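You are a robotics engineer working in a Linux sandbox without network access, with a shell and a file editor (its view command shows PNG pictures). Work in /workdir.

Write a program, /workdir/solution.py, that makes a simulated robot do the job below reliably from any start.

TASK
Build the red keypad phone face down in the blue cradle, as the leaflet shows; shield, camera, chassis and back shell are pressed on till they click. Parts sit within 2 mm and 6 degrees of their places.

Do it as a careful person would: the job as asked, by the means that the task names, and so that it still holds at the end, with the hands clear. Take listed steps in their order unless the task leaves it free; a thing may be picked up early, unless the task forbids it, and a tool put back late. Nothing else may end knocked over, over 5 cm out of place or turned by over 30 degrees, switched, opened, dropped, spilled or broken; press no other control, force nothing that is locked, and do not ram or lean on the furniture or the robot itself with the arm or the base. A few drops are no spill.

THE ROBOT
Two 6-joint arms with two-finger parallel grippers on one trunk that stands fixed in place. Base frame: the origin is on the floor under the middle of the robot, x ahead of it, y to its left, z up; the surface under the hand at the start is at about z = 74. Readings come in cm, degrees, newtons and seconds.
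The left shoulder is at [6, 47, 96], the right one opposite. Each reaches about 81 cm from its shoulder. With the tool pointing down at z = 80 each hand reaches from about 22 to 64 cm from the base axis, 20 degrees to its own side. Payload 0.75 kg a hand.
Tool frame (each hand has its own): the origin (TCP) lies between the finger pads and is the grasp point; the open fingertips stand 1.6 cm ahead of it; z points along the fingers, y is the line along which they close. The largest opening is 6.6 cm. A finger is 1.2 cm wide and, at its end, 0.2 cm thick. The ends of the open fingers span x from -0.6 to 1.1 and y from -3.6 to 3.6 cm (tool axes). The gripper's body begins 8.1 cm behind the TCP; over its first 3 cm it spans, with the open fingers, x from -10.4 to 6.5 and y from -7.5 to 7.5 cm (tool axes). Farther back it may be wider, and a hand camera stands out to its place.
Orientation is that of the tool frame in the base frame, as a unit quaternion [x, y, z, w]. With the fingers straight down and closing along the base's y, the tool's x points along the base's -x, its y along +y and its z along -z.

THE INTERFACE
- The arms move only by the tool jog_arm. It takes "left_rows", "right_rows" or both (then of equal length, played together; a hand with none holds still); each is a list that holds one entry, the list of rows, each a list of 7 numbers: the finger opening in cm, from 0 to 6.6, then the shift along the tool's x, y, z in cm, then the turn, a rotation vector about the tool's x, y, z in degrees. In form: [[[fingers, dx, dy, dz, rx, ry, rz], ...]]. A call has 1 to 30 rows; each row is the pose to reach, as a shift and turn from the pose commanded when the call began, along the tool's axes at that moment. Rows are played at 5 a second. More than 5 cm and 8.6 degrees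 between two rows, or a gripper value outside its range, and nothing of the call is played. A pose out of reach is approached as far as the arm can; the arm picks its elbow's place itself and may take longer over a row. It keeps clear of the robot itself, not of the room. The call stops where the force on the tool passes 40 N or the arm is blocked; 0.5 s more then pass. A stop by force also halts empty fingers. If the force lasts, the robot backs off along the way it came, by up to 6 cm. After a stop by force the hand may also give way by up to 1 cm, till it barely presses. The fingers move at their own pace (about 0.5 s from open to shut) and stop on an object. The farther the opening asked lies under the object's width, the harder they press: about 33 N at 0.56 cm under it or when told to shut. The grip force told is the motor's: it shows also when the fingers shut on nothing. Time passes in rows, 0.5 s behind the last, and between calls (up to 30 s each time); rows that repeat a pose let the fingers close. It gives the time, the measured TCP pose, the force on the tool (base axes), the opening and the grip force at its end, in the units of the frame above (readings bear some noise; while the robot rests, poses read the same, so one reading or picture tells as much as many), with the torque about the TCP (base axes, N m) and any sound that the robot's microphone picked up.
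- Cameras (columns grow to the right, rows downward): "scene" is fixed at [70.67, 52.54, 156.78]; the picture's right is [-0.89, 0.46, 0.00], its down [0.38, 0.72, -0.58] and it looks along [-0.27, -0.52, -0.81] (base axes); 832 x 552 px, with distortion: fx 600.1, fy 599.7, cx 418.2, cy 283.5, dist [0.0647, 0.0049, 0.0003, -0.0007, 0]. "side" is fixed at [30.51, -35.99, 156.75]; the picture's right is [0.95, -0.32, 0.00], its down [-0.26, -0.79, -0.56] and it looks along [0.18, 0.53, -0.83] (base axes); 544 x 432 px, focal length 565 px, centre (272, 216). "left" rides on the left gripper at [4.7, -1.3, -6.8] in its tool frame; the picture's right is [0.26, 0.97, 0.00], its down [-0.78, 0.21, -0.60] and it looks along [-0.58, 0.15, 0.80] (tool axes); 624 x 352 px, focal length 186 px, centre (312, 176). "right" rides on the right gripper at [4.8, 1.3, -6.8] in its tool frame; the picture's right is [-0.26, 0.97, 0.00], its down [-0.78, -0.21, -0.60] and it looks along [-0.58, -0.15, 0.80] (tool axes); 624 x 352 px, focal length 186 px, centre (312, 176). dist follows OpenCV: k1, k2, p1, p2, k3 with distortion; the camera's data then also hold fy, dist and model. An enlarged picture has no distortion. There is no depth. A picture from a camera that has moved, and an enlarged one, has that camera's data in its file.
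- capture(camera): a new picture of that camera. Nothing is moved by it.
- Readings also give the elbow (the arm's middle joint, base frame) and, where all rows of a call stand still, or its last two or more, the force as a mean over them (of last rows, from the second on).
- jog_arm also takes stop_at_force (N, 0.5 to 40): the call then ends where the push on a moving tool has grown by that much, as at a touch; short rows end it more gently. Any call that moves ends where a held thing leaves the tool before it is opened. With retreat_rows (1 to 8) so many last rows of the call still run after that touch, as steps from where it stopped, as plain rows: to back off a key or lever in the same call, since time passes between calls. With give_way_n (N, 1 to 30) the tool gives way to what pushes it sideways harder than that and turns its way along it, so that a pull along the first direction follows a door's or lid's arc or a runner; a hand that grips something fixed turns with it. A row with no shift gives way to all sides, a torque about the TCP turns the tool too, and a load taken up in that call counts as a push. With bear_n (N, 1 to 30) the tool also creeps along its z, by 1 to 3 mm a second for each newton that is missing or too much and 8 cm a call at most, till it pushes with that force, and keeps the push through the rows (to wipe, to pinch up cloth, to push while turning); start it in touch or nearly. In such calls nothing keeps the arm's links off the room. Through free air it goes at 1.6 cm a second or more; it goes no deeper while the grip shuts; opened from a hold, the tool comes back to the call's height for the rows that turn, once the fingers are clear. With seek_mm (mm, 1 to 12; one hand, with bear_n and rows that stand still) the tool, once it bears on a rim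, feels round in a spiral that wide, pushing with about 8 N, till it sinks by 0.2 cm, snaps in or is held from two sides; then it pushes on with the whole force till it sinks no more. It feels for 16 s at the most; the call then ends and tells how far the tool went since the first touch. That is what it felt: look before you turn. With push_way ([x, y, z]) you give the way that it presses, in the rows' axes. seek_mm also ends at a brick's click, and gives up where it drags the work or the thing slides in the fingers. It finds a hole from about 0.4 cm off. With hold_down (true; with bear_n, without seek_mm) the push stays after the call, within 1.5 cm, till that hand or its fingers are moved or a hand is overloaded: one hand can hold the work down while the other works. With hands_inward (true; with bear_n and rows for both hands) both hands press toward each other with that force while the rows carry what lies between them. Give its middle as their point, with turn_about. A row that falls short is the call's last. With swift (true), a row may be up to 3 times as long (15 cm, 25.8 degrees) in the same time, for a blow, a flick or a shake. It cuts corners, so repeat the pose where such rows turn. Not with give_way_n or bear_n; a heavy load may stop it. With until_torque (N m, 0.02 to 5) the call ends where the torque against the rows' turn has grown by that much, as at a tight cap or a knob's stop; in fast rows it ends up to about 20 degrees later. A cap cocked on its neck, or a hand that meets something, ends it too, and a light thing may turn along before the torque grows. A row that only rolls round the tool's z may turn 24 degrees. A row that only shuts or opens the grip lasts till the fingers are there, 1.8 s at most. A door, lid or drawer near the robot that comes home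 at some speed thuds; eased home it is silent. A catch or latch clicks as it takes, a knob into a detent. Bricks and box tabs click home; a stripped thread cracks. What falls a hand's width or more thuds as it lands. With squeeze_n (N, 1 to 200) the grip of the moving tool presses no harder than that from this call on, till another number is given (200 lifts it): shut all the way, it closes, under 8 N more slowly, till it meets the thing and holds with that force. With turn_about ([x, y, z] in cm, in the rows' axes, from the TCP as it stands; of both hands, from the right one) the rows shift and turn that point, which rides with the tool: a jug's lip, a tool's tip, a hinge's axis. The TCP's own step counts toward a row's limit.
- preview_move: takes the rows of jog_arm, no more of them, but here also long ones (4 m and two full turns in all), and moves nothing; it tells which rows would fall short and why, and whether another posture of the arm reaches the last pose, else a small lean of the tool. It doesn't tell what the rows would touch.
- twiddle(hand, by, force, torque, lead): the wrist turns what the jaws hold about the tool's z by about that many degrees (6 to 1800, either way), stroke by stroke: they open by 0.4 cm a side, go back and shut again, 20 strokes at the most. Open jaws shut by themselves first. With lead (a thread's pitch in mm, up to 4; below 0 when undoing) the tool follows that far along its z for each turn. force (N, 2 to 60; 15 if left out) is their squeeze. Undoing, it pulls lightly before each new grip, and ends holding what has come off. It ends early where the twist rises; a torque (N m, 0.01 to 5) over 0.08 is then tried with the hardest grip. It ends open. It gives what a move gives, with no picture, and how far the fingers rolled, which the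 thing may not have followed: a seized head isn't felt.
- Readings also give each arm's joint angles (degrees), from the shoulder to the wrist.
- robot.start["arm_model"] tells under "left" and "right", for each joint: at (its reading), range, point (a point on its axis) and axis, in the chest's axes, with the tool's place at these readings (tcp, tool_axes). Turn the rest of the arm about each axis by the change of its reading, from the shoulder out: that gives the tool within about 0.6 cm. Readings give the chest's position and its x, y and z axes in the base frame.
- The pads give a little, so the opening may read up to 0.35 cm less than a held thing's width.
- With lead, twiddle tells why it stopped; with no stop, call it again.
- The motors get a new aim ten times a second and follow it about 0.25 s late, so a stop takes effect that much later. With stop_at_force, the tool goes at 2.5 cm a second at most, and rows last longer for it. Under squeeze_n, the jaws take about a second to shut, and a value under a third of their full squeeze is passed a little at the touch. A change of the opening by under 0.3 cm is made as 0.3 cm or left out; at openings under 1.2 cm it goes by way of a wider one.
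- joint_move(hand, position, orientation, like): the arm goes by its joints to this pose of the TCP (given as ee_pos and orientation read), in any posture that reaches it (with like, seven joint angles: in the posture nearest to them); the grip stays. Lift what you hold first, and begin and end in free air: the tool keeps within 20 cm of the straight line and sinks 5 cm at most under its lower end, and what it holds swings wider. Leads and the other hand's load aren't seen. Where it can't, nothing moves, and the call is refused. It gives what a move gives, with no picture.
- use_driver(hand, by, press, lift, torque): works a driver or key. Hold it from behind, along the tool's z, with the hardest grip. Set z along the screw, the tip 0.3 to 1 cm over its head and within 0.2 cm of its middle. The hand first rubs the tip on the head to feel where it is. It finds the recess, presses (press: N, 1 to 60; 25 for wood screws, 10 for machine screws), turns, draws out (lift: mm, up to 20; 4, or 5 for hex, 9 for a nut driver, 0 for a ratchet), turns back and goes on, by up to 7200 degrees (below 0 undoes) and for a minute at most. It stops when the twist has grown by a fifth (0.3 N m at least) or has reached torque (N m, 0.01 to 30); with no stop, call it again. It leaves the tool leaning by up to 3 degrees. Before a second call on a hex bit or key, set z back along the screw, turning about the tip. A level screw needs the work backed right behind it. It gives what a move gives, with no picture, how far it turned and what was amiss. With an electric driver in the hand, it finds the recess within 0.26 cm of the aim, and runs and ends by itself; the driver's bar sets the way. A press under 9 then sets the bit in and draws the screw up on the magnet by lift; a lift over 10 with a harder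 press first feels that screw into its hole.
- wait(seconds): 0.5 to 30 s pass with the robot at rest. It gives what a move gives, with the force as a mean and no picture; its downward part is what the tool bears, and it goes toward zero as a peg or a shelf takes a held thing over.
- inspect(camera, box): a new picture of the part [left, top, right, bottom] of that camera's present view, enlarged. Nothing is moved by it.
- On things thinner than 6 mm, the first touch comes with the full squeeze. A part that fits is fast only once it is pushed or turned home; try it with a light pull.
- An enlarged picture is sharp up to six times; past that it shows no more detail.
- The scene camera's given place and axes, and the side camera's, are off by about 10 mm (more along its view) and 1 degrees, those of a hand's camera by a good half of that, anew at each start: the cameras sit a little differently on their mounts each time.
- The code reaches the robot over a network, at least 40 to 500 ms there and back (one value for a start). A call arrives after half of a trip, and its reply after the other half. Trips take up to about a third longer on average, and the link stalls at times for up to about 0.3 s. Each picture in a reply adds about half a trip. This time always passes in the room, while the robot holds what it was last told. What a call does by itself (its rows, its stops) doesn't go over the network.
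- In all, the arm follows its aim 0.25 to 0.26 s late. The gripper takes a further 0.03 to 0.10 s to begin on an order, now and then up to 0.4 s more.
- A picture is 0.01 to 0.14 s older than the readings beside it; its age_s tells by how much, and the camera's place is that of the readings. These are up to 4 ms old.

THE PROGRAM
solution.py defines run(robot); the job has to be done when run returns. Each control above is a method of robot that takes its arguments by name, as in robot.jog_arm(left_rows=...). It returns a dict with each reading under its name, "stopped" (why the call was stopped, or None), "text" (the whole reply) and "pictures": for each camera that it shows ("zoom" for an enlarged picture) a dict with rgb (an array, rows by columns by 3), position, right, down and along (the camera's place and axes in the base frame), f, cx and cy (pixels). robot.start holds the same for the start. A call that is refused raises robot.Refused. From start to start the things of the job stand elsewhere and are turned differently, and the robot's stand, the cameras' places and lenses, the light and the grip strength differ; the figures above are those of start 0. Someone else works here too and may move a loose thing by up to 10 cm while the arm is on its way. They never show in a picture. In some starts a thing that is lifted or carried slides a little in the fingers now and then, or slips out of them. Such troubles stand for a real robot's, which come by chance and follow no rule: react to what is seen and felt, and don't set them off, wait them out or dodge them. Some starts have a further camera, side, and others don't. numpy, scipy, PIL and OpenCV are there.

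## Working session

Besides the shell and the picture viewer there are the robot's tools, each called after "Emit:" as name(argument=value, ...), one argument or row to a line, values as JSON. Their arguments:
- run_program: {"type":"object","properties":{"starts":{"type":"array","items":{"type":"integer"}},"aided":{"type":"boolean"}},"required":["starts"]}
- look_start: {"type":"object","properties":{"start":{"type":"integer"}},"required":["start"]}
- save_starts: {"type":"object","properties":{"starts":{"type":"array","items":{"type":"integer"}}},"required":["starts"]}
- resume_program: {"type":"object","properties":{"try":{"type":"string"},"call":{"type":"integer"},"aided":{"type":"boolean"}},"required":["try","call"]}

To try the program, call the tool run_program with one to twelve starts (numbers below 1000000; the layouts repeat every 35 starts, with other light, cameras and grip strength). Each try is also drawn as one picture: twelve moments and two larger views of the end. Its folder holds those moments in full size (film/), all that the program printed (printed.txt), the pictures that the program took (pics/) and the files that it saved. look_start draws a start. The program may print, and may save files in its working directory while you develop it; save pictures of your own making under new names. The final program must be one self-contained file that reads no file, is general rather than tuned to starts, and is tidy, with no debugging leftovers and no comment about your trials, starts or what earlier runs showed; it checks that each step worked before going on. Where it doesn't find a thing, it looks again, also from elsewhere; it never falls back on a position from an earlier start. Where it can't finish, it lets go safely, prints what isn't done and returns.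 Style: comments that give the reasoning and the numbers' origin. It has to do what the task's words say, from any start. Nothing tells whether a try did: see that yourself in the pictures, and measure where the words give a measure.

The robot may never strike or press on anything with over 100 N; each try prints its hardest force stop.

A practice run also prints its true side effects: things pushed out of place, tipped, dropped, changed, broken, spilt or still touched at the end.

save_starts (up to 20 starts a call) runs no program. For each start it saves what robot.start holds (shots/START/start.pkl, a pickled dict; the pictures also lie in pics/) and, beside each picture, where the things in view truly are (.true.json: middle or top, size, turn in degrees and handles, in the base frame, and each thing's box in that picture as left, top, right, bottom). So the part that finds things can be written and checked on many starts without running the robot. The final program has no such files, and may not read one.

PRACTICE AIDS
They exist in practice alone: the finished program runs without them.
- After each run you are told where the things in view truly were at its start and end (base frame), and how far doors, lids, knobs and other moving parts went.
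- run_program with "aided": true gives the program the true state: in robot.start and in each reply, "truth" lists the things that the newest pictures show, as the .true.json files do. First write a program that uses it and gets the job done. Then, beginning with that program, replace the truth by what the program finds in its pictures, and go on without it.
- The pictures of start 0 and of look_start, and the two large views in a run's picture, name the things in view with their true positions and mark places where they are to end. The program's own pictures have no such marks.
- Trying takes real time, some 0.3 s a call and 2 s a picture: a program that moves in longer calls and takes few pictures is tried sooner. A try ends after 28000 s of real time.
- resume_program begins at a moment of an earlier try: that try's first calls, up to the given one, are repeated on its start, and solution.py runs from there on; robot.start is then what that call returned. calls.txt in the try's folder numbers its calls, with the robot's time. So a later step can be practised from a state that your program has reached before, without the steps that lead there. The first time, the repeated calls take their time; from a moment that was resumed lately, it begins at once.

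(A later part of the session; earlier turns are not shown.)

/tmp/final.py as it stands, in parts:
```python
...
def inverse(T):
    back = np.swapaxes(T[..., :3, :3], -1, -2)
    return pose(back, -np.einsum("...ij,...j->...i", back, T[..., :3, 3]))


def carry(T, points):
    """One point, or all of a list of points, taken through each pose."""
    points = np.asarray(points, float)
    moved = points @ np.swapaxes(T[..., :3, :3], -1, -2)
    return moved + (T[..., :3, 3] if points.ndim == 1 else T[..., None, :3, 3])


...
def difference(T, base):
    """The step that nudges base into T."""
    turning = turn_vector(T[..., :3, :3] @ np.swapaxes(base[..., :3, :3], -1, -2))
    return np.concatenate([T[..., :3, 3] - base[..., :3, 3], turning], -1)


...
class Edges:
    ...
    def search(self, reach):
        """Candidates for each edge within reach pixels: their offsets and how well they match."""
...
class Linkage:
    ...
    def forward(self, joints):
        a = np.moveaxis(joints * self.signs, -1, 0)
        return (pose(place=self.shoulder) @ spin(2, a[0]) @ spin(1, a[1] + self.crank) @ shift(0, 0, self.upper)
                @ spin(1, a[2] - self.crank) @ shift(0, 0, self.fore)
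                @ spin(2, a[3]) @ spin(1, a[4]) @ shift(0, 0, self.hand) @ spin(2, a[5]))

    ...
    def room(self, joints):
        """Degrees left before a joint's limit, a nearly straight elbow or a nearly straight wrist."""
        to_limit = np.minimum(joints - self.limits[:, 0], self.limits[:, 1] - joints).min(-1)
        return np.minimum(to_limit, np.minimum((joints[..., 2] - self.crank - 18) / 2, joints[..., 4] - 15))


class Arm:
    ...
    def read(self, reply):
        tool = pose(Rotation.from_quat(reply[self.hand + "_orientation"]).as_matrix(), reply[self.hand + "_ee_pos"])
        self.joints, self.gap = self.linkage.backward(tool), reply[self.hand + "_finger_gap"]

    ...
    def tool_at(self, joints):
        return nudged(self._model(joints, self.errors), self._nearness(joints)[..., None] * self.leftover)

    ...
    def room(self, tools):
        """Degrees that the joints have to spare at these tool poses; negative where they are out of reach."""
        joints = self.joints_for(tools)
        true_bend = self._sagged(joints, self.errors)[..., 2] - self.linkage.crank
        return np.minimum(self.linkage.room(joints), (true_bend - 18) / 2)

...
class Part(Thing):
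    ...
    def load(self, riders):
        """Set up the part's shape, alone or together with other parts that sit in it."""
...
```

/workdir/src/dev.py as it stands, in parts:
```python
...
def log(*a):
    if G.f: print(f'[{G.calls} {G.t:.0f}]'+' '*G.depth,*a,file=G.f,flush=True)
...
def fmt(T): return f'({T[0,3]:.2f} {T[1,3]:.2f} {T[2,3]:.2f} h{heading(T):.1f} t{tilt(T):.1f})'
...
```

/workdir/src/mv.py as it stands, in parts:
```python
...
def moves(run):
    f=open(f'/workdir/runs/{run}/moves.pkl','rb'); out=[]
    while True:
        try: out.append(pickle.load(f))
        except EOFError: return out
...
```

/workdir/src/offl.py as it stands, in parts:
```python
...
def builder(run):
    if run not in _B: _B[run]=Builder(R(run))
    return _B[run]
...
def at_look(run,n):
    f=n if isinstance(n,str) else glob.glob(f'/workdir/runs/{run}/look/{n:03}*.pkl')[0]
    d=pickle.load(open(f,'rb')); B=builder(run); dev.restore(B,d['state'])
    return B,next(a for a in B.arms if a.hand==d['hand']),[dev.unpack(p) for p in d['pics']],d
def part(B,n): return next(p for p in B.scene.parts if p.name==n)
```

```bash
cd /workdir && cat > /tmp/st.py <<'EOF'
import re,glob,sys,collections,numpy as np
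rows=[]
for f in sorted(glob.glob('/workdir/runs/0'+sys.argv[1]+'*/log.txt')):
    cur=None
    L=open(f,errors='ignore').read().split('\n')
    for k,l in enumerate(L):
        m=re.search(r'^\[(\d+) .*PUT (\w+) .* True room([-\d.]+)',l)
        if m: cur=dict(run=f.split('/')[-2],call=int(m[1]),part=m[2],room=float(m[3]),lands=0,caught=0,raised=0); continue
        if cur is None: continue
        m=re.search(r'raised ([-\d.]+)',l)
        if m: cur['raised']=float(m[1])
        if re.search(r' land ',l): cur['lands']+=1; cur['caught']+='CAUGHT' in l
        if 'put done' in l or 'put REPLAN' in l or 'STOPPED' in l:
            cur['end']='done' if 'put done' in l else 'replan'
            nxt=next((x for x in L[k+1:] if re.search(r'PICK|PRESS|=====|REFIT|refitted|confirm|PUT',x)),'')
            cur['ok']=cur['end']=='done' and not re.search('PICK|REFIT',nxt)
            cur['calls']=int(l[1:].split()[0])-cur['call']
            if cur['lands']: rows.append(cur)
            cur=None
def show(key,name):
    D=collections.defaultdict(list)
    for r in rows: D[key(r)].append(r)
    for k in sorted(D): v=D[k]; print(name,k,'n',len(v),'lands %.2f'%np.mean([r['lands'] for r in v]),'fail %.2f'%np.mean([not r['ok'] for r in v]),'calls %.0f'%np.mean([r['calls'] for r in v]))
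bins=[0,4,5,6,7,8,10,13,17,99]
show(lambda r:bins[np.searchsorted(bins,r['room'],'right')-1],'room>=')
show(lambda r:r['part'],'')
show(lambda r:(r['part'] in('camera','earpiece','microphone','shield','buzzer','lamp','loudspeaker'),min(round(r['raised']/.08),3)),'small,raised/.08')
EOF
python3 /tmp/st.py '[34][671]'
```

```text
room>= 0 n 46 lands 2.00 fail 0.13 calls 44
room>= 4 n 32 lands 2.22 fail 0.09 calls 46
room>= 5 n 44 lands 1.95 fail 0.09 calls 43
room>= 6 n 46 lands 1.57 fail 0.04 calls 36
room>= 7 n 41 lands 1.90 fail 0.10 calls 41
room>= 8 n 71 lands 1.75 fail 0.04 calls 38
room>= 10 n 53 lands 1.25 fail 0.00 calls 30
room>= 13 n 43 lands 1.88 fail 0.02 calls 42
room>= 17 n 28 lands 1.29 fail 0.04 calls 30
 battery n 27 lands 3.07 fail 0.04 calls 64
 board n 35 lands 1.66 fail 0.17 calls 38
 buzzer n 25 lands 1.08 fail 0.04 calls 27
 camera n 37 lands 1.22 fail 0.14 calls 32
 chassis n 26 lands 1.23 fail 0.00 calls 29
 display n 28 lands 4.25 fail 0.04 calls 83
 earpiece n 27 lands 1.07 fail 0.07 calls 28
 housing n 29 lands 1.34 fail 0.00 calls 31
 keypad n 34 lands 3.50 fail 0.21 calls 66
 lamp n 25 lands 1.28 fail 0.00 calls 30
 loudspeaker n 26 lands 1.04 fail 0.00 calls 26
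 microphone n 30 lands 1.10 fail 0.03 calls 27
 shell n 28 lands 1.11 fail 0.00 calls 28
 shield n 27 lands 1.19 fail 0.00 calls 29
small,raised/.08 (False, 0) n 131 lands 1.68 fail 0.05 calls 38
small,raised/.08 (False, 1) n 37 lands 3.08 fail 0.11 calls 63
small,raised/.08 (False, 2) n 30 lands 3.97 fail 0.07 calls 76
small,raised/.08 (False, 3) n 9 lands 3.11 fail 0.22 calls 60
small,raised/.08 (True, 0) n 115 lands 1.17 fail 0.04 calls 29
small,raised/.08 (True, 1) n 51 lands 1.10 fail 0.08 calls 27
small,raised/.08 (True, 2) n 28 lands 1.11 fail 0.00 calls 27
small,raised/.08 (True, 3) n 3 lands 1.33 fail 0.00 calls 28
```

```bash
cd /workdir && cat > /tmp/al.py <<'EOF'
import re,glob,sys,collections,numpy as np
name=sys.argv[2]
for f in sorted(glob.glob('/workdir/runs/0'+sys.argv[1]+'*/log.txt')):
    L=[l for l in open(f,errors='ignore').read().split('\n') if re.search(r'PUT| land | aim |put done|REPLAN',l)]
    on=False; out=[]
    for k,l in enumerate(L):
        m=re.search(r'PUT (\w+) .* (True|False) room([-\d.]+)',l)
        if m:
            on=m[1]==name and m[2]=='True'
            if on: out.append(f'| r{m[3]}')
        if not on: continue
        num=lambda s:np.array(re.search(r'\[([^\]]*)\]',s.split(']',1)[1])[1].split(),float)
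        f2=lambda v:' '.join(f'{int(round(100*x))}' for x in v)
        if ' land ' in l:
            if 'CAUGHT' in l: out.append(f'C({f2(num(l))})')
            elif ' aim ' in L[k+1]: out.append(f'L{f2(num(l)[2:])}[{f2(num(L[k+1])[:3])} r{L[k+1].split()[-1][1:]}]')
        if 'put done' in l: out.append('=> '+f2(num(l)[:3]))
    print(f.split('/')[-2][-3:],*out)
EOF
for p in display keypad battery; do echo $p; python3 /tmp/al.py 41 $p; done
```

```text
display
100 | r14.8 L6[8 -11 22 r.17] L14[12 -4 25 r.15] L5[17 -6 30 r.15] L12[16 -6 30 r.15] L15[7 -1 33 r.14] L6[1 -5 31 r.14] => 0 -1 0
103 | r4.1 L7[-1 10 17 r.13] C(-6 2 22) L5[-8 8 20 r.14] L2[8 11 14 r.14] C(7 -2 36) L-4[-11 11 14 r.15] C(1 8 20) L18[2 11 33 r.15] => 0 -3 0
108 | r13.4 L8[-8 3 14 r.1] L10[-9 -9 17 r.09] L7[1 -8 22 r.1] L10[1 10 16 r.1] L9[0 12 19 r.1] L18[-8 -5 25 r.1] L9[5 -4 21 r.1] => -1 -1 0
t44 | r7.3 L1[-2 -2 0 r.0] => -1 3 0
t47 | r4.0 C(9 -7 13) C(11 -9 36) L6[1 5 17 r.06] => 1 -2 0
t48 | r8.2 L13[-5 -9 15 r.03] L17[-8 -11 21 r.04] C(5 3 20) C(0 1 18) L15[-3 0 18 r.04] => 1 3 0 | r9.4 L10[-11 -11 20 r.11] C(6 -1 22) L17[-9 -11 25 r.13] L11[0 -11 23 r.14] L11[-14 -4 27 r.15] C(2 -12 18) L9[-11 -24 26 r.16] L15[-7 -14 30 r.17] => 13 4 0
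t52 | r4.9 L10[-3 9 22 r.16] L4[-7 12 17 r.16] L7[-3 8 20 r.16] L8[1 9 19 r.16] C(11 -9 25) L14[-3 6 26 r.16] L7[-3 3 17 r.16] => 3 -1 0
t61 | r7.7 C(6 -3 25) C(4 -3 19) L13[3 3 24 r.11] => 1 -1 0
t66 | r6.7 L6[-6 3 13 r.12] C(5 -5 26) L10[1 1 23 r.13] => -1 1 0
t90 | r9.7 | r6.4 L2[-10 -3 19 r.16] L6[-12 -2 25 r.16] L5[-9 10 19 r.16] L6[4 4 23 r.16] => -1 -3 0
t92 | r7.4 L9[-13 9 20 r.17] L15[-4 -4 29 r.18] => 1 0 0
t97 | r9.7 L0[-3 8 11 r.16] L12[0 -1 28 r.16] => 0 -2 0
keypad
100 | r4.9 C(5 -8 25) L14[2 4 2 r.08] => 5 2 0
103 | r7.4 L7[-9 1 13 r.06] L11[-9 3 19 r.07] L10[-10 2 13 r.07] L17[4 -8 24 r.07] L11[-9 11 19 r.07] L11[-14 5 19 r.06] L8[-10 -4 13 r.06] L10[-14 7 18 r.06] => -17 6 0 | r7.5 L5[-8 6 12 r.1] L12[-8 -1 18 r.1] L6[-12 4 14 r.1] L1[-9 7 13 r.1] L10[-12 11 18 r.1] L13[-15 4 18 r.1] L11[-12 -4 20 r.1] L9[-8 1 18 r.1] => -8 1 0 | r9.9 L5[0 2 10 r.06] => -3 1 -1
108 | r5.4 L8[-10 -6 34 r.14] C(3 0 21) | r13.6 L6[-7 -4 6 r.06] C(2 -4 19) L17[-6 -2 21 r.06] L15[4 -1 21 r.06] => 1 -2 0
t44 | r6.5 L5[0 -6 14 r.09] L15[-2 -5 27 r.1] => -3 -3 0
t47 | r9.3 C(7 -6 18) L11[4 7 42 r.29] L0[-2 14 33 r.29] L-13[7 10 18 r.29] L9[3 17 37 r.29] L-13[-10 9 19 r.28] C(4 -5 18) L-6[7 5 23 r.28] => 7 -3 -1
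t48 | r3.8 C(6 -12 30) C(1 -6 24) L2[-10 -14 11 r.14] L-2[-1 -9 7 r.14] C(-2 -7 21) L4[-11 -14 16 r.15] L16[-8 -25 34 r.16] L2[-12 -2 17 r.16] => -10 3 0 | r7.5 L6[-6 -13 13 r.09] L6[-7 -5 11 r.06] C(7 5 23) L11[5 -7 18 r.11] L0[-3 -1 6 r.11] => 5 3 0
t52 | r9.8 L-5[0 -2 18 r.23] => -4 -3 0
t61 | r9.3 L12[-2 6 19 r.12] C(3 -5 18) L6[-3 9 17 r.12] L9[8 9 22 r.13] L-1[-2 16 13 r.13] L5[-12 11 18 r.13] L9[-3 3 26 r.12] => -2 1 0
t66 | r6.6 L-7[-10 -5 14 r.2] L2[-8 -3 20 r.21] L0[-11 -1 17 r.22] L-14[-5 3 3 r.22] => 0 -1 0
t90 | r7.0 L5[-6 -6 28 r.28] L5[-8 -2 31 r.29] L14[-10 -2 26 r.3] | r14.8 L9[-3 7 12 r.04] L18[-10 0 21 r.05] L5[-1 13 12 r.06] L1[1 4 10 r.08] => 4 6 0
t92 | r7.1 L0[-8 4 14 r.19] L17[-7 5 36 r.19] L15[-3 0 32 r.21] => -1 -2 0
t97 | r17.7 L5[-8 10 27 r.22] L1[-6 10 21 r.22] L-3[0 3 21 r.22] => 4 -2 0
battery
100 | r8.2 C(9 7 21) C(2 4 23) C(6 2 19) L7[3 -3 23 r.14] => -3 0 0
103 | r5.4 C(0 -4 24) L12[-6 7 32 r.17] L17[-5 8 34 r.17] L15[10 12 35 r.17] L14[-2 22 29 r.17] L16[-10 11 32 r.17] L16[0 5 34 r.18] => 2 3 0
108 | r4.6 L11[-6 -4 10 r.0] C(0 3 27) C(0 2 19) L6[0 -2 7 r.0] => 2 -2 0
t44 | r14.2 L4[-6 2 5 r.0] L10[-3 -7 15 r0.0] L7[-8 3 8 r0.0] L10[-2 2 13 r0.0] => -2 2 0
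t47 | r5.2 L3[5 2 16 r.07] => 2 2 0
t48 | r6.0 C(6 12 21) C(5 3 20) C(3 2 21) L18[7 -8 32 r.13] L16[1 1 26 r.13] => -1 3 0
t52 | r5.7 L17[1 3 21 r.05] => 1 -2 1
t61 | r5.6 L6[-4 3 7 r.03] => 1 2 0
t66 | r7.6 L14[-5 -3 12 r.01] => -6 -2 0
t90 | r6.2 L9[-7 4 10 r.0] L3[-4 0 6 r.0] => -3 -2 0
t92 | r5.7 L12[-1 6 26 r.11] L8[5 14 25 r.11] L10[3 11 28 r.12] L11[6 17 29 r.11] L11[2 22 26 r.11] C(4 5 24) L15[-5 -1 30 r.11] => -4 0 0
t97 | r20.2 L10[0 -2 10 r.0] => -2 -3 0
```

```bash
cd /workdir && cat src/offl.py; awk -F'[][ ]' '$2>=330 && $2<=400' runs/041_start103/log.txt | grep -v -E "resting|stops so" | sed -E 's/ +/ /g; s/band.*//; s/\[ /[/g' | cut -c1-150 | head -70
```

```text
# offline helpers: rebuild a Builder from a saved look
import sys,glob,pickle,os; sys.path.insert(0,'/workdir/src')
import dev
from h_job import *
class R:
    Refused=Exception
    def __init__(s,run): s.start=pickle.load(open(f'/workdir/runs/{run}/start.pkl','rb'))
_B={}
def builder(run):
    if run not in _B: _B[run]=Builder(R(run))
    return _B[run]
def at_state(run,n):
    B=builder(run); dev.restore(B,pickle.load(open(f'/workdir/runs/{run}/state_{n}.pkl','rb'))); return B
def at_look(run,n):
    f=n if isinstance(n,str) else glob.glob(f'/workdir/runs/{run}/look/{n:03}*.pkl')[0]
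    d=pickle.load(open(f,'rb')); B=builder(run); dev.restore(B,d['state'])
    return B,next(a for a in B.arms if a.hand==d['hand']),[dev.unpack(p) for p in d['pics']],d
def part(B,n): return next(p for p in B.scene.parts if p.name==n)
[332 386] fit#121 l agr0.72 inn [-0.03 -0.03 0.02 -0.07 -0.01 0.04] housi0.76 keypa0.83 grip [0.01 -0. -0.01 0.14 -0.01 0.01]
[332 386] aim [-0.16 0.08 3. -0. 0.12 0.3 ] raised 0.05
[333 388] straight miss [0.23 -0.22 0.39 -0.54 -0.6 -0.1 ] 
[334 390] straight miss [0.06 -0.06 0.18 -0.34 -0.38 0.19] 
[335 391] straight miss [0.04 -0.1 0.06 -0.43 -0.25 -0.11] 
[337 391] fit#122 l agr0.67 inn [-0. -0.02 0.01 0.1 0.08 0. ] housi0.65 displ0.80 keypa0.85 grip [0. -0. -0. 0.03 0.01 0.02]
[337 391] aim [-0.03 -0.1 1.43 -0.32 -0.25 -0.15] raised 0.06
[338 393] edge want [0.03 0.1 -0.47] miss [0.08 0.05 0.04] F [-4.0, 4.6, 0.0]
[339 394] edge want [-0.08 -0.05 -0.29] miss [-0.08 -0.05 -0.03] F [-4.9, 6.1, 0.4]
[341 394] fit#123 l agr0.64 inn [0.02 -0.01 -0.01 -0.04 0.01 -0.02] housi0.62 displ0.80 keypa0.84 grip [0. 0. -0. 0.01 0.02 -0. ]
[341 394] aim [-0.16 -0.04 0.65 -0.01 0.03 -0.18] raised 0.06
[342 396] edge want [0.16 0.04 -0.14] miss [0.02 0.03 0. ] F [2.2, -1.9, 0.6]
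[343 397] edge want [-0.02 -0.03 -0.15] miss [0.01 0.06 0.07] F [2.0, -2.3, 0.1]
[344 398] edge want [-0.01 -0.06 -0.07] miss [-0.06 0.02 0.02] F [-3.0, 4.5, 1.6]
[345 399] edge want [0.06 -0.02 -0.02] miss [-0.06 0.02 0.02] F [-3.7, 4.7, 1.1]
[346 400] edge want [0.06 -0.02 -0.02] miss [-0.05 0.02 0.01] F [-2.9, 3.9, 0.4]
[347 400] edge want [0.05 -0.02 -0.01] miss [-0.04 0.02 0. ] F [-2.4, 3.3, 0.5]
[348 401] edge want [0.04 -0.02 -0.2 ] miss [-0.04 0.02 0.18] F [-4.6, 5.4, 1.0]
[349 402] edge want [0.04 -0.02 -0.3 ] miss [0.02 -0.05 0.09] F [-5.6, 6.6, 1.5]
[350 403] edge want [-0.02 0.05 -0.09] miss [0.04 -0.07 0.09] F [-1.4, 0.6, 3.3]
[351 404] edge want [-0.04 0.07 -0.11] miss [0.03 -0.04 0.11] F [-0.2, 0.3, 1.7]
[351 404] land [0.03 -0.04 0.07]
[353 404] fit#124 l agr0.64 inn [-0.02 0.02 0.01 0.01 -0.04 0.01] housi0.63 displ0.80 keypa0.84 grip [0. 0. -0. -0.02 -0.01 -0.02]
[353 404] aim [-0.09 0.01 0.13 0.03 0.06 -0.14] raised 0.06
[354 406] straight miss [0.09 -0.09 0.27 -0.29 -0.39 0.03] 
[356 406] fit#125 l agr0.64 inn [0.01 -0.02 -0.03 -0.03 0.01 -0.01] housi0.65 displ0.81 keypa0.84 grip [-0. -0. -0. -0.01 -0.02 0.01]
[356 406] aim [-0.07 -0.06 0.76 -0.22 -0.23 -0.28] raised 0.06
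[357 408] edge want [0.07 0.06 -0.25] miss [-0.04 0.04 -0.14] F [5.1, -6.9, -1.7]
[358 409] edge want [0.04 -0.04 -0.01] miss [0.03 0. 0.05] F [4.0, -4.7, -0.9]
[359 410] edge want [-0.03 -0. -0.25] miss [0.02 0.01 0.12] F [5.6, -5.8, -1.4]
[360 411] edge want [-0.02 -0.01 -0.24] miss [-0. 0.01 0.16] F [5.1, -5.0, -0.8]
[361 412] edge want [0. -0.01 -0.16] miss [-0.02 0.02 0.11] F [0.7, -1.5, -1.0]
[362 413] edge want [0.02 -0.02 -0.13] miss [-0.01 0.01 0.15] F [1.2, -0.3, -0.9]
[362 413] land [-0.01 0.01 0.11]
[364 413] fit#126 l agr0.64 inn [-0. -0. 0.02 -0. 0.03 -0.03] housi0.66 displ0.79 keypa0.84 grip [0. 0. -0. -0.02 -0.01 -0. ]
[364 413] aim [-0.09 0.03 0.19 -0.66 -0.48 -0.49] raised 0.07
[365 415] straight miss [0.11 -0.06 0.3 -0.21 -0.22 0.06] 
[367 415] fit#127 l agr0.64 inn [0.01 0.01 -0.01 0. -0. 0. ] housi0.67 displ0.82 keypa0.84 grip [0. -0. -0. 0.01 -0.01 -0. ]
[367 415] aim [-0.04 -0.01 0.89 -0.88 -0.78 -0.52] raised 0.07
[368 417] straight miss [0.06 0.03 0.06 -0.05 -0.16 -0.27] 
[370 417] fit#128 l agr0.66 inn [0. -0.02 0.01 0. -0. 0. ] housi0.69 displ0.82 keypa0.85 grip [-0. -0. -0. 0.01 -0.02 0. ]
[370 417] aim [-0.03 0.02 1.41 -0.01 -0.12 -0.34] raised 0.06
[371 419] edge want [0.03 -0.02 -0.44] miss [0.07 -0.04 0.11] F [0.9, -1.6, 1.6]
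[372 420] edge want [-0.07 0.04 -0.36] miss [-0.03 0.07 -0.12] F [-2.9, 2.8, 1.8]
[374 420] fit#129 l agr0.64 inn [-0.01 0.02 0. 0.01 0.02 0.01] housi0.67 displ0.79 keypa0.84 grip [0. 0. -0. -0.01 0. -0.01]
[374 420] aim [-0.13 0.08 0.57 -0.01 -0.04 -0.52] raised 0.06
[375 422] edge want [0.13 -0.08 -0.06] miss [0.05 0.02 0.08] F [-5.1, 6.3, 1.2]
[376 423] edge want [-0.05 -0.02 -0.23] miss [-0. 0.02 0.1 ] F [2.0, -1.3, 1.2]
[377 424] edge want [0. -0.02 -0.3 ] miss [-0.05 0.04 0.04] F [-2.4, 2.8, 1.8]
[378 425] edge want [0.05 -0.04 -0.16] miss [-0.02 -0. 0.15] F [-0.4, 1.9, 1.2]
[379 426] edge want [0.02 0. -0.15] miss [-0.02 -0. 0.13] F [-1.6, 1.4, 1.3]
[380 427] edge want [0.02 0. -0.15] miss [-0.02 -0. 0.14] F [-2.4, 3.3, 2.3]
[380 427] land [-0.02 -0. 0.1 ]
[382 427] fit#130 l agr0.64 inn [0.02 -0.03 0. -0.02 -0.01 -0.01] housi0.66 displ0.80 keypa0.84 grip [-0. -0. -0. -0.01 -0.01 -0.01]
[382 427] aim [-0.1 0.02 0.13 -0.14 0.02 -0.56] raised 0.07
[383 429] straight miss [0.18 -0.15 0.25 -0.33 -0.24 0.08] 
[385 429] fit#131 l agr0.64 inn [-0. 0.01 -0.03 0.01 0. -0.02] housi0.66 displ0.80 keypa0.84 grip [0. 0. -0. -0.02 0.02 0.02]
[385 429] aim [-0.05 -0.09 0.78 -0.45 -0.35 -0.63] raised 0.07
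[386 431] edge want [0.13 0.09 -0.26] miss [-0.12 0.09 -0.14] F [5.1, -5.7, -2.7]
[387 432] edge want [0.12 -0.09 -0.01] miss [-0.03 0.06 0.07] F [-0.2, 0.6, -1.1]
[388 433] edge want [0.03 -0.06 -0.07] miss [0. 0. 0.11] F [0.0, 0.2, -0.9]
[389 434] edge want [-0. -0. -0.31] miss [0.01 -0.01 0.07] F [3.1, -5.1, -2.2]
[390 435] edge want [-0.01 0.01 -0.19] miss [0.03 -0.04 0.14] F [3.5, -4.6, -2.1]
[391 436] edge want [-0.03 0.04 -0.14] miss [0.02 -0.03 0.15] F [0.3, -0.6, -1.3]
[392 437] edge want [-0.02 0.03 -0.17] miss [0.06 -0.08 0.21] F [2.9, -2.7, -1.3]
[392 437] land [0.06 -0.08 0.17]
[394 437] fit#132 l agr0.64 inn [-0.01 0. 0.03 -0.01 0.02 -0. ] housi0.67 displ0.79 keypa0.84 grip [0. -0. -0. 0.02 -0.01 -0.01]
[394 437] aim [0.04 -0.08 0.24 -1.09 -0.78 -0.85] raised 0.07
[395 439] straight miss [0.08 -0.12 0.3 -0.55 -0.13 0.19] 
[397 439] fit#133 l agr0.65 inn [0.03 0.01 -0.02 -0.05 -0.05 -0.01] housi0.69 displ0.79 keypa0.84 grip [-0. -0. -0. 0.02 -0.02 -0. ]
```

```bash
cd /workdir && ./py - <<'EOF'
from offl import *
run='041_start103'
M=[]
f=open(f'runs/{run}/moves.pkl','rb')
while True:
    try: M.append(pickle.load(f))
    except EOFError: break
calls={121:332,122:337,123:341,124:353,125:356,126:364,127:367,128:370,129:374,130:382,131:385}
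for n,c in calls.items():
    B,arm,pics,d=at_look(run,n); h=part(B,'housing')
    m=[m for m in M if m['call']<=c][-1]
    print(n,'housing',dev.fmt(h.pose),'creep',[np.round(p.joints-m['after'],2) for p in pics][1],'tip',carry(arm.tool_at(pics[1].joints),TIP)-carry(arm.tool_at(m['after']),TIP), 'out-pred',difference(d['out'],arm.tool)[:3])
EOF
```

```text
121 housing (-0.04 0.06 1.47 h-0.0 t0.4) creep [ 0.08 -0.27  0.62 -0.1  -0.38  0.21] tip [-0.09  0.02 -0.04] out-pred [-0.03 -0.03  0.02]
122 housing (-0.03 0.04 1.47 h-0.0 t0.4) creep [ 0.05 -0.28  0.58 -0.06 -0.35  0.11] tip [-0.07  0.02 -0.  ] out-pred [-0.   -0.02  0.01]
123 housing (-0.03 0.03 1.47 h-0.0 t0.4) creep [ 0.05 -0.26  0.57 -0.   -0.31 -0.01] tip [-0.1   0.02 -0.03] out-pred [ 0.02 -0.01 -0.01]
124 housing (-0.02 0.03 1.47 h-0.1 t0.4) creep [ 0.05 -0.16  0.35 -0.01 -0.12  0.03] tip [-0.09  0.02 -0.02] out-pred [-0.02  0.02  0.01]
125 housing (-0.01 0.02 1.47 h-0.0 t0.4) creep [ 0.03 -0.16  0.33  0.   -0.09 -0.04] tip [-0.08  0.04 -0.01] out-pred [ 0.01 -0.02 -0.03]
126 housing (0.00 0.03 1.47 h0.0 t0.4) creep [ 0.06 -0.31  0.66 -0.13 -0.43  0.09] tip [-0.07  0.03 -0.  ] out-pred [-0.   -0.    0.02]
127 housing (0.01 0.03 1.47 h-0.0 t0.4) creep [ 0.07 -0.27  0.54 -0.09 -0.32  0.09] tip [-0.08  0.01  0.  ] out-pred [ 0.01  0.01 -0.01]
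128 housing (0.01 0.03 1.47 h0.0 t0.4) creep [ 0.06 -0.21  0.48  0.   -0.24  0.01] tip [-0.1   0.02 -0.03] out-pred [ 0.   -0.02  0.01]
129 housing (0.01 0.03 1.47 h-0.0 t0.4) creep [ 0.06 -0.25  0.55  0.01 -0.37  0.12] tip [-0.09 -0.   -0.03] out-pred [-0.01  0.02  0.  ]
130 housing (0.02 0.03 1.47 h0.0 t0.5) creep [ 0.03 -0.34  0.75 -0.01 -0.42 -0.  ] tip [-0.1   0.06 -0.03] out-pred [ 0.02 -0.03  0.  ]
131 housing (0.02 0.03 1.47 h0.1 t0.5) creep [ 0.12 -0.42  0.83 -0.17 -0.4   0.18] tip [-0.14  0.04  0.02] out-pred [-0.    0.01 -0.03]
```

```bash
cd /workdir && cat > /tmp/cr.py <<'EOF'
from offl import *
import re
for rd in sorted(glob.glob('runs/'+sys.argv[1])):
    run=rd.split('/')[1]; M=[]
    f=open(f'runs/{run}/moves.pkl','rb')
    while True:
        try: M.append(pickle.load(f))
        except EOFError: break
    B=builder(run); A={a.hand:a for a in B.arms}; D={'left':[],'right':[]}; seen=set()
    for l in open(f'runs/{run}/log.txt'):
        m=re.match(r'\[(\d+) .*fit#(\d+)',l)
        if not m or int(m[1]) in seen: continue
        c=int(m[1]); seen.add(c); mv=[x for x in M if x['call']==c-2]
        if not mv: continue
        d=pickle.load(open(f'runs/{run}/look/{int(m[2]):03}.pkl','rb')); a=A[d['hand']]
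        if mv[0]['hand']!=d['hand']: continue
        T=a.linkage.forward(mv[0]['after']); P=d['pics'][0]['read_pose']@inverse(a.read_mount)
        E=inverse(T)@P; D[d['hand']].append(np.r_[difference(E,np.eye(4)),(P-T)[:3,3]])
    for h,v in D.items(): print(run[-3:],h[0],len(v),'tool med',np.median(v,0)[:6],'sd',1.48*np.median(np.abs(v-np.median(v,0)),0)[:6],'base',np.median(v,0)[6:],'mount',A[h].read_mount[:3,3])
EOF
./py /tmp/cr.py '041*'
```

```text
100 l 56 tool med [-0.03  0.07  0.   -0.13  0.08  0.05] sd [0.03 0.03 0.03 0.09 0.07 0.06] base [-0.03 -0.06 -0.02] mount [ 4.74 -1.28 -6.69]
100 r 93 tool med [-0.    0.07  0.02 -0.2   0.19  0.02] sd [0.04 0.03 0.02 0.07 0.06 0.05] base [ 0.01 -0.06 -0.01] mount [ 4.78  1.24 -6.88]
103 l 158 tool med [-0.1  -0.03 -0.01  0.02  0.01  0.05] sd [0.02 0.03 0.02 0.05 0.06 0.05] base [-0.09  0.04 -0.03] mount [ 4.79 -1.25 -6.69]
103 r 83 tool med [-0.05 -0.07  0.   -0.04 -0.06  0.04] sd [0.03 0.03 0.02 0.06 0.06 0.05] base [-0.05  0.06 -0.02] mount [ 4.8   1.29 -6.87]
108 l 67 tool med [-0.1   0.05 -0.02 -0.14 -0.03  0.  ] sd [0.05 0.04 0.04 0.06 0.09 0.05] base [-0.09 -0.05 -0.02] mount [ 4.79 -1.27 -6.68]
108 r 134 tool med [-0.06  0.01 -0.01 -0.16 -0.1  -0.04] sd [0.04 0.04 0.02 0.09 0.06 0.07] base [-0.07 -0.02 -0.01] mount [ 4.8   1.28 -6.88]
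t44 l 105 tool med [-0.05  0.04 -0.01 -0.06  0.01  0.  ] sd [0.02 0.03 0.02 0.06 0.07 0.04] base [-0.06 -0.02 -0.01] mount [ 4.77 -1.27 -6.71]
t44 r 54 tool med [-0.04 -0.01 -0.02  0.01  0.03 -0.08] sd [0.04 0.03 0.02 0.05 0.08 0.05] base [-0.04  0.    0.01] mount [ 4.79  1.27 -6.84]
t47 l 88 tool med [ 0.03 -0.06 -0.02  0.1   0.02  0.06] sd [0.05 0.02 0.02 0.05 0.05 0.06] base [0.05 0.06 0.01] mount [ 4.71 -1.25 -6.66]
t47 r 50 tool med [ 0.13 -0.07  0.03  0.06  0.07 -0.02] sd [0.04 0.02 0.03 0.06 0.06 0.07] base [0.13 0.08 0.03] mount [ 4.71  1.28 -6.87]
t48 l 122 tool med [-0.07  0.1  -0.02 -0.06 -0.07  0.06] sd [0.03 0.02 0.02 0.05 0.06 0.05] base [-0.08 -0.09 -0.02] mount [ 4.73 -1.31 -6.66]
t48 r 89 tool med [-0.03  0.05  0.03 -0.08 -0.06 -0.01] sd [0.02 0.04 0.02 0.05 0.05 0.05] base [-0.02 -0.05 -0.04] mount [ 4.79  1.23 -6.9 ]
t52 l 122 tool med [-0.1   0.03 -0.01  0.07  0.19  0.11] sd [0.03 0.02 0.02 0.1  0.13 0.07] base [-0.06  0.01 -0.03] mount [ 4.81 -1.29 -6.66]
t52 r 62 tool med [-0.03 -0.02 -0.01 -0.1   0.22  0.03] sd [0.03 0.02 0.02 0.08 0.06 0.06] base [-0.04  0.01 -0.  ] mount [ 4.81  1.27 -6.86]
t61 l 103 tool med [-0.03 -0.08 -0.    0.06 -0.07  0.08] sd [0.04 0.04 0.03 0.08 0.09 0.05] base [-0.02  0.08 -0.01] mount [ 4.74 -1.22 -6.69]
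t61 r 74 tool med [ 0.02 -0.1   0.01  0.04 -0.05 -0.03] sd [0.06 0.04 0.03 0.08 0.06 0.07] base [-0.02  0.1   0.01] mount [ 4.76  1.31 -6.87]
t66 l 65 tool med [-0.07  0.04  0.01  0.06 -0.13  0.01] sd [0.03 0.03 0.02 0.06 0.06 0.06] base [-0.08 -0.01 -0.02] mount [ 4.78 -1.29 -6.7 ]
t66 r 55 tool med [-0.07  0.01  0.01 -0.06 -0.02  0.  ] sd [0.04 0.03 0.03 0.05 0.06 0.06] base [-0.07 -0.01 -0.02] mount [ 4.8   1.25 -6.88]
t90 l 62 tool med [-0.12 -0.01 -0.01  0.14 -0.13  0.01] sd [0.03 0.02 0.03 0.06 0.05 0.03] base [-0.11  0.02 -0.05] mount [ 4.8  -1.26 -6.72]
t90 r 163 tool med [-0.05 -0.02 -0.01  0.04 -0.08  0.04] sd [0.04 0.03 0.02 0.08 0.07 0.05] base [-0.06  0.01 -0.01] mount [ 4.79  1.27 -6.86]
t92 l 116 tool med [-0.07 -0.05 -0.   -0.04 -0.    0.04] sd [0.03 0.04 0.03 0.05 0.07 0.06] base [-0.05  0.06 -0.03] mount [ 4.76 -1.23 -6.7 ]
t92 r 69 tool med [ 0.   -0.08 -0.01 -0.03  0.07 -0.  ] sd [0.03 0.02 0.03 0.06 0.05 0.06] base [-0.01  0.09  0.01] mount [ 4.78  1.3  -6.85]
t97 l 89 tool med [-0.02 -0.03  0.02 -0.01  0.06 -0.01] sd [0.03 0.02 0.02 0.06 0.05 0.05] base [-0.02  0.03 -0.02] mount [ 4.76 -1.24 -6.72]
t97 r 44 tool med [ 0.01 -0.06  0.01 -0.05 -0.08 -0.02] sd [0.06 0.04 0.03 0.05 0.08 0.05] base [-0.02  0.06  0.01] mount [ 4.76  1.3  -6.84]
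```

```bash
cd /workdir; ls; wc -l src/[a-h]_*.py
```

```text
build.py
data
lg.sh
mk.py
pics
py
runs
shots
solution.py
src
src_bak1
src_bak2
src_bak3
src_bak4
src_bak5
src_bak6
src_bak7
start0
v
   218 src/a_geometry.py
   190 src/b_models.py
   171 src/c_vision.py
   321 src/d_arm.py
   185 src/e_space.py
   395 src/f_scene.py
   266 src/g_plan.py
   404 src/h_job.py
  2150 total
```

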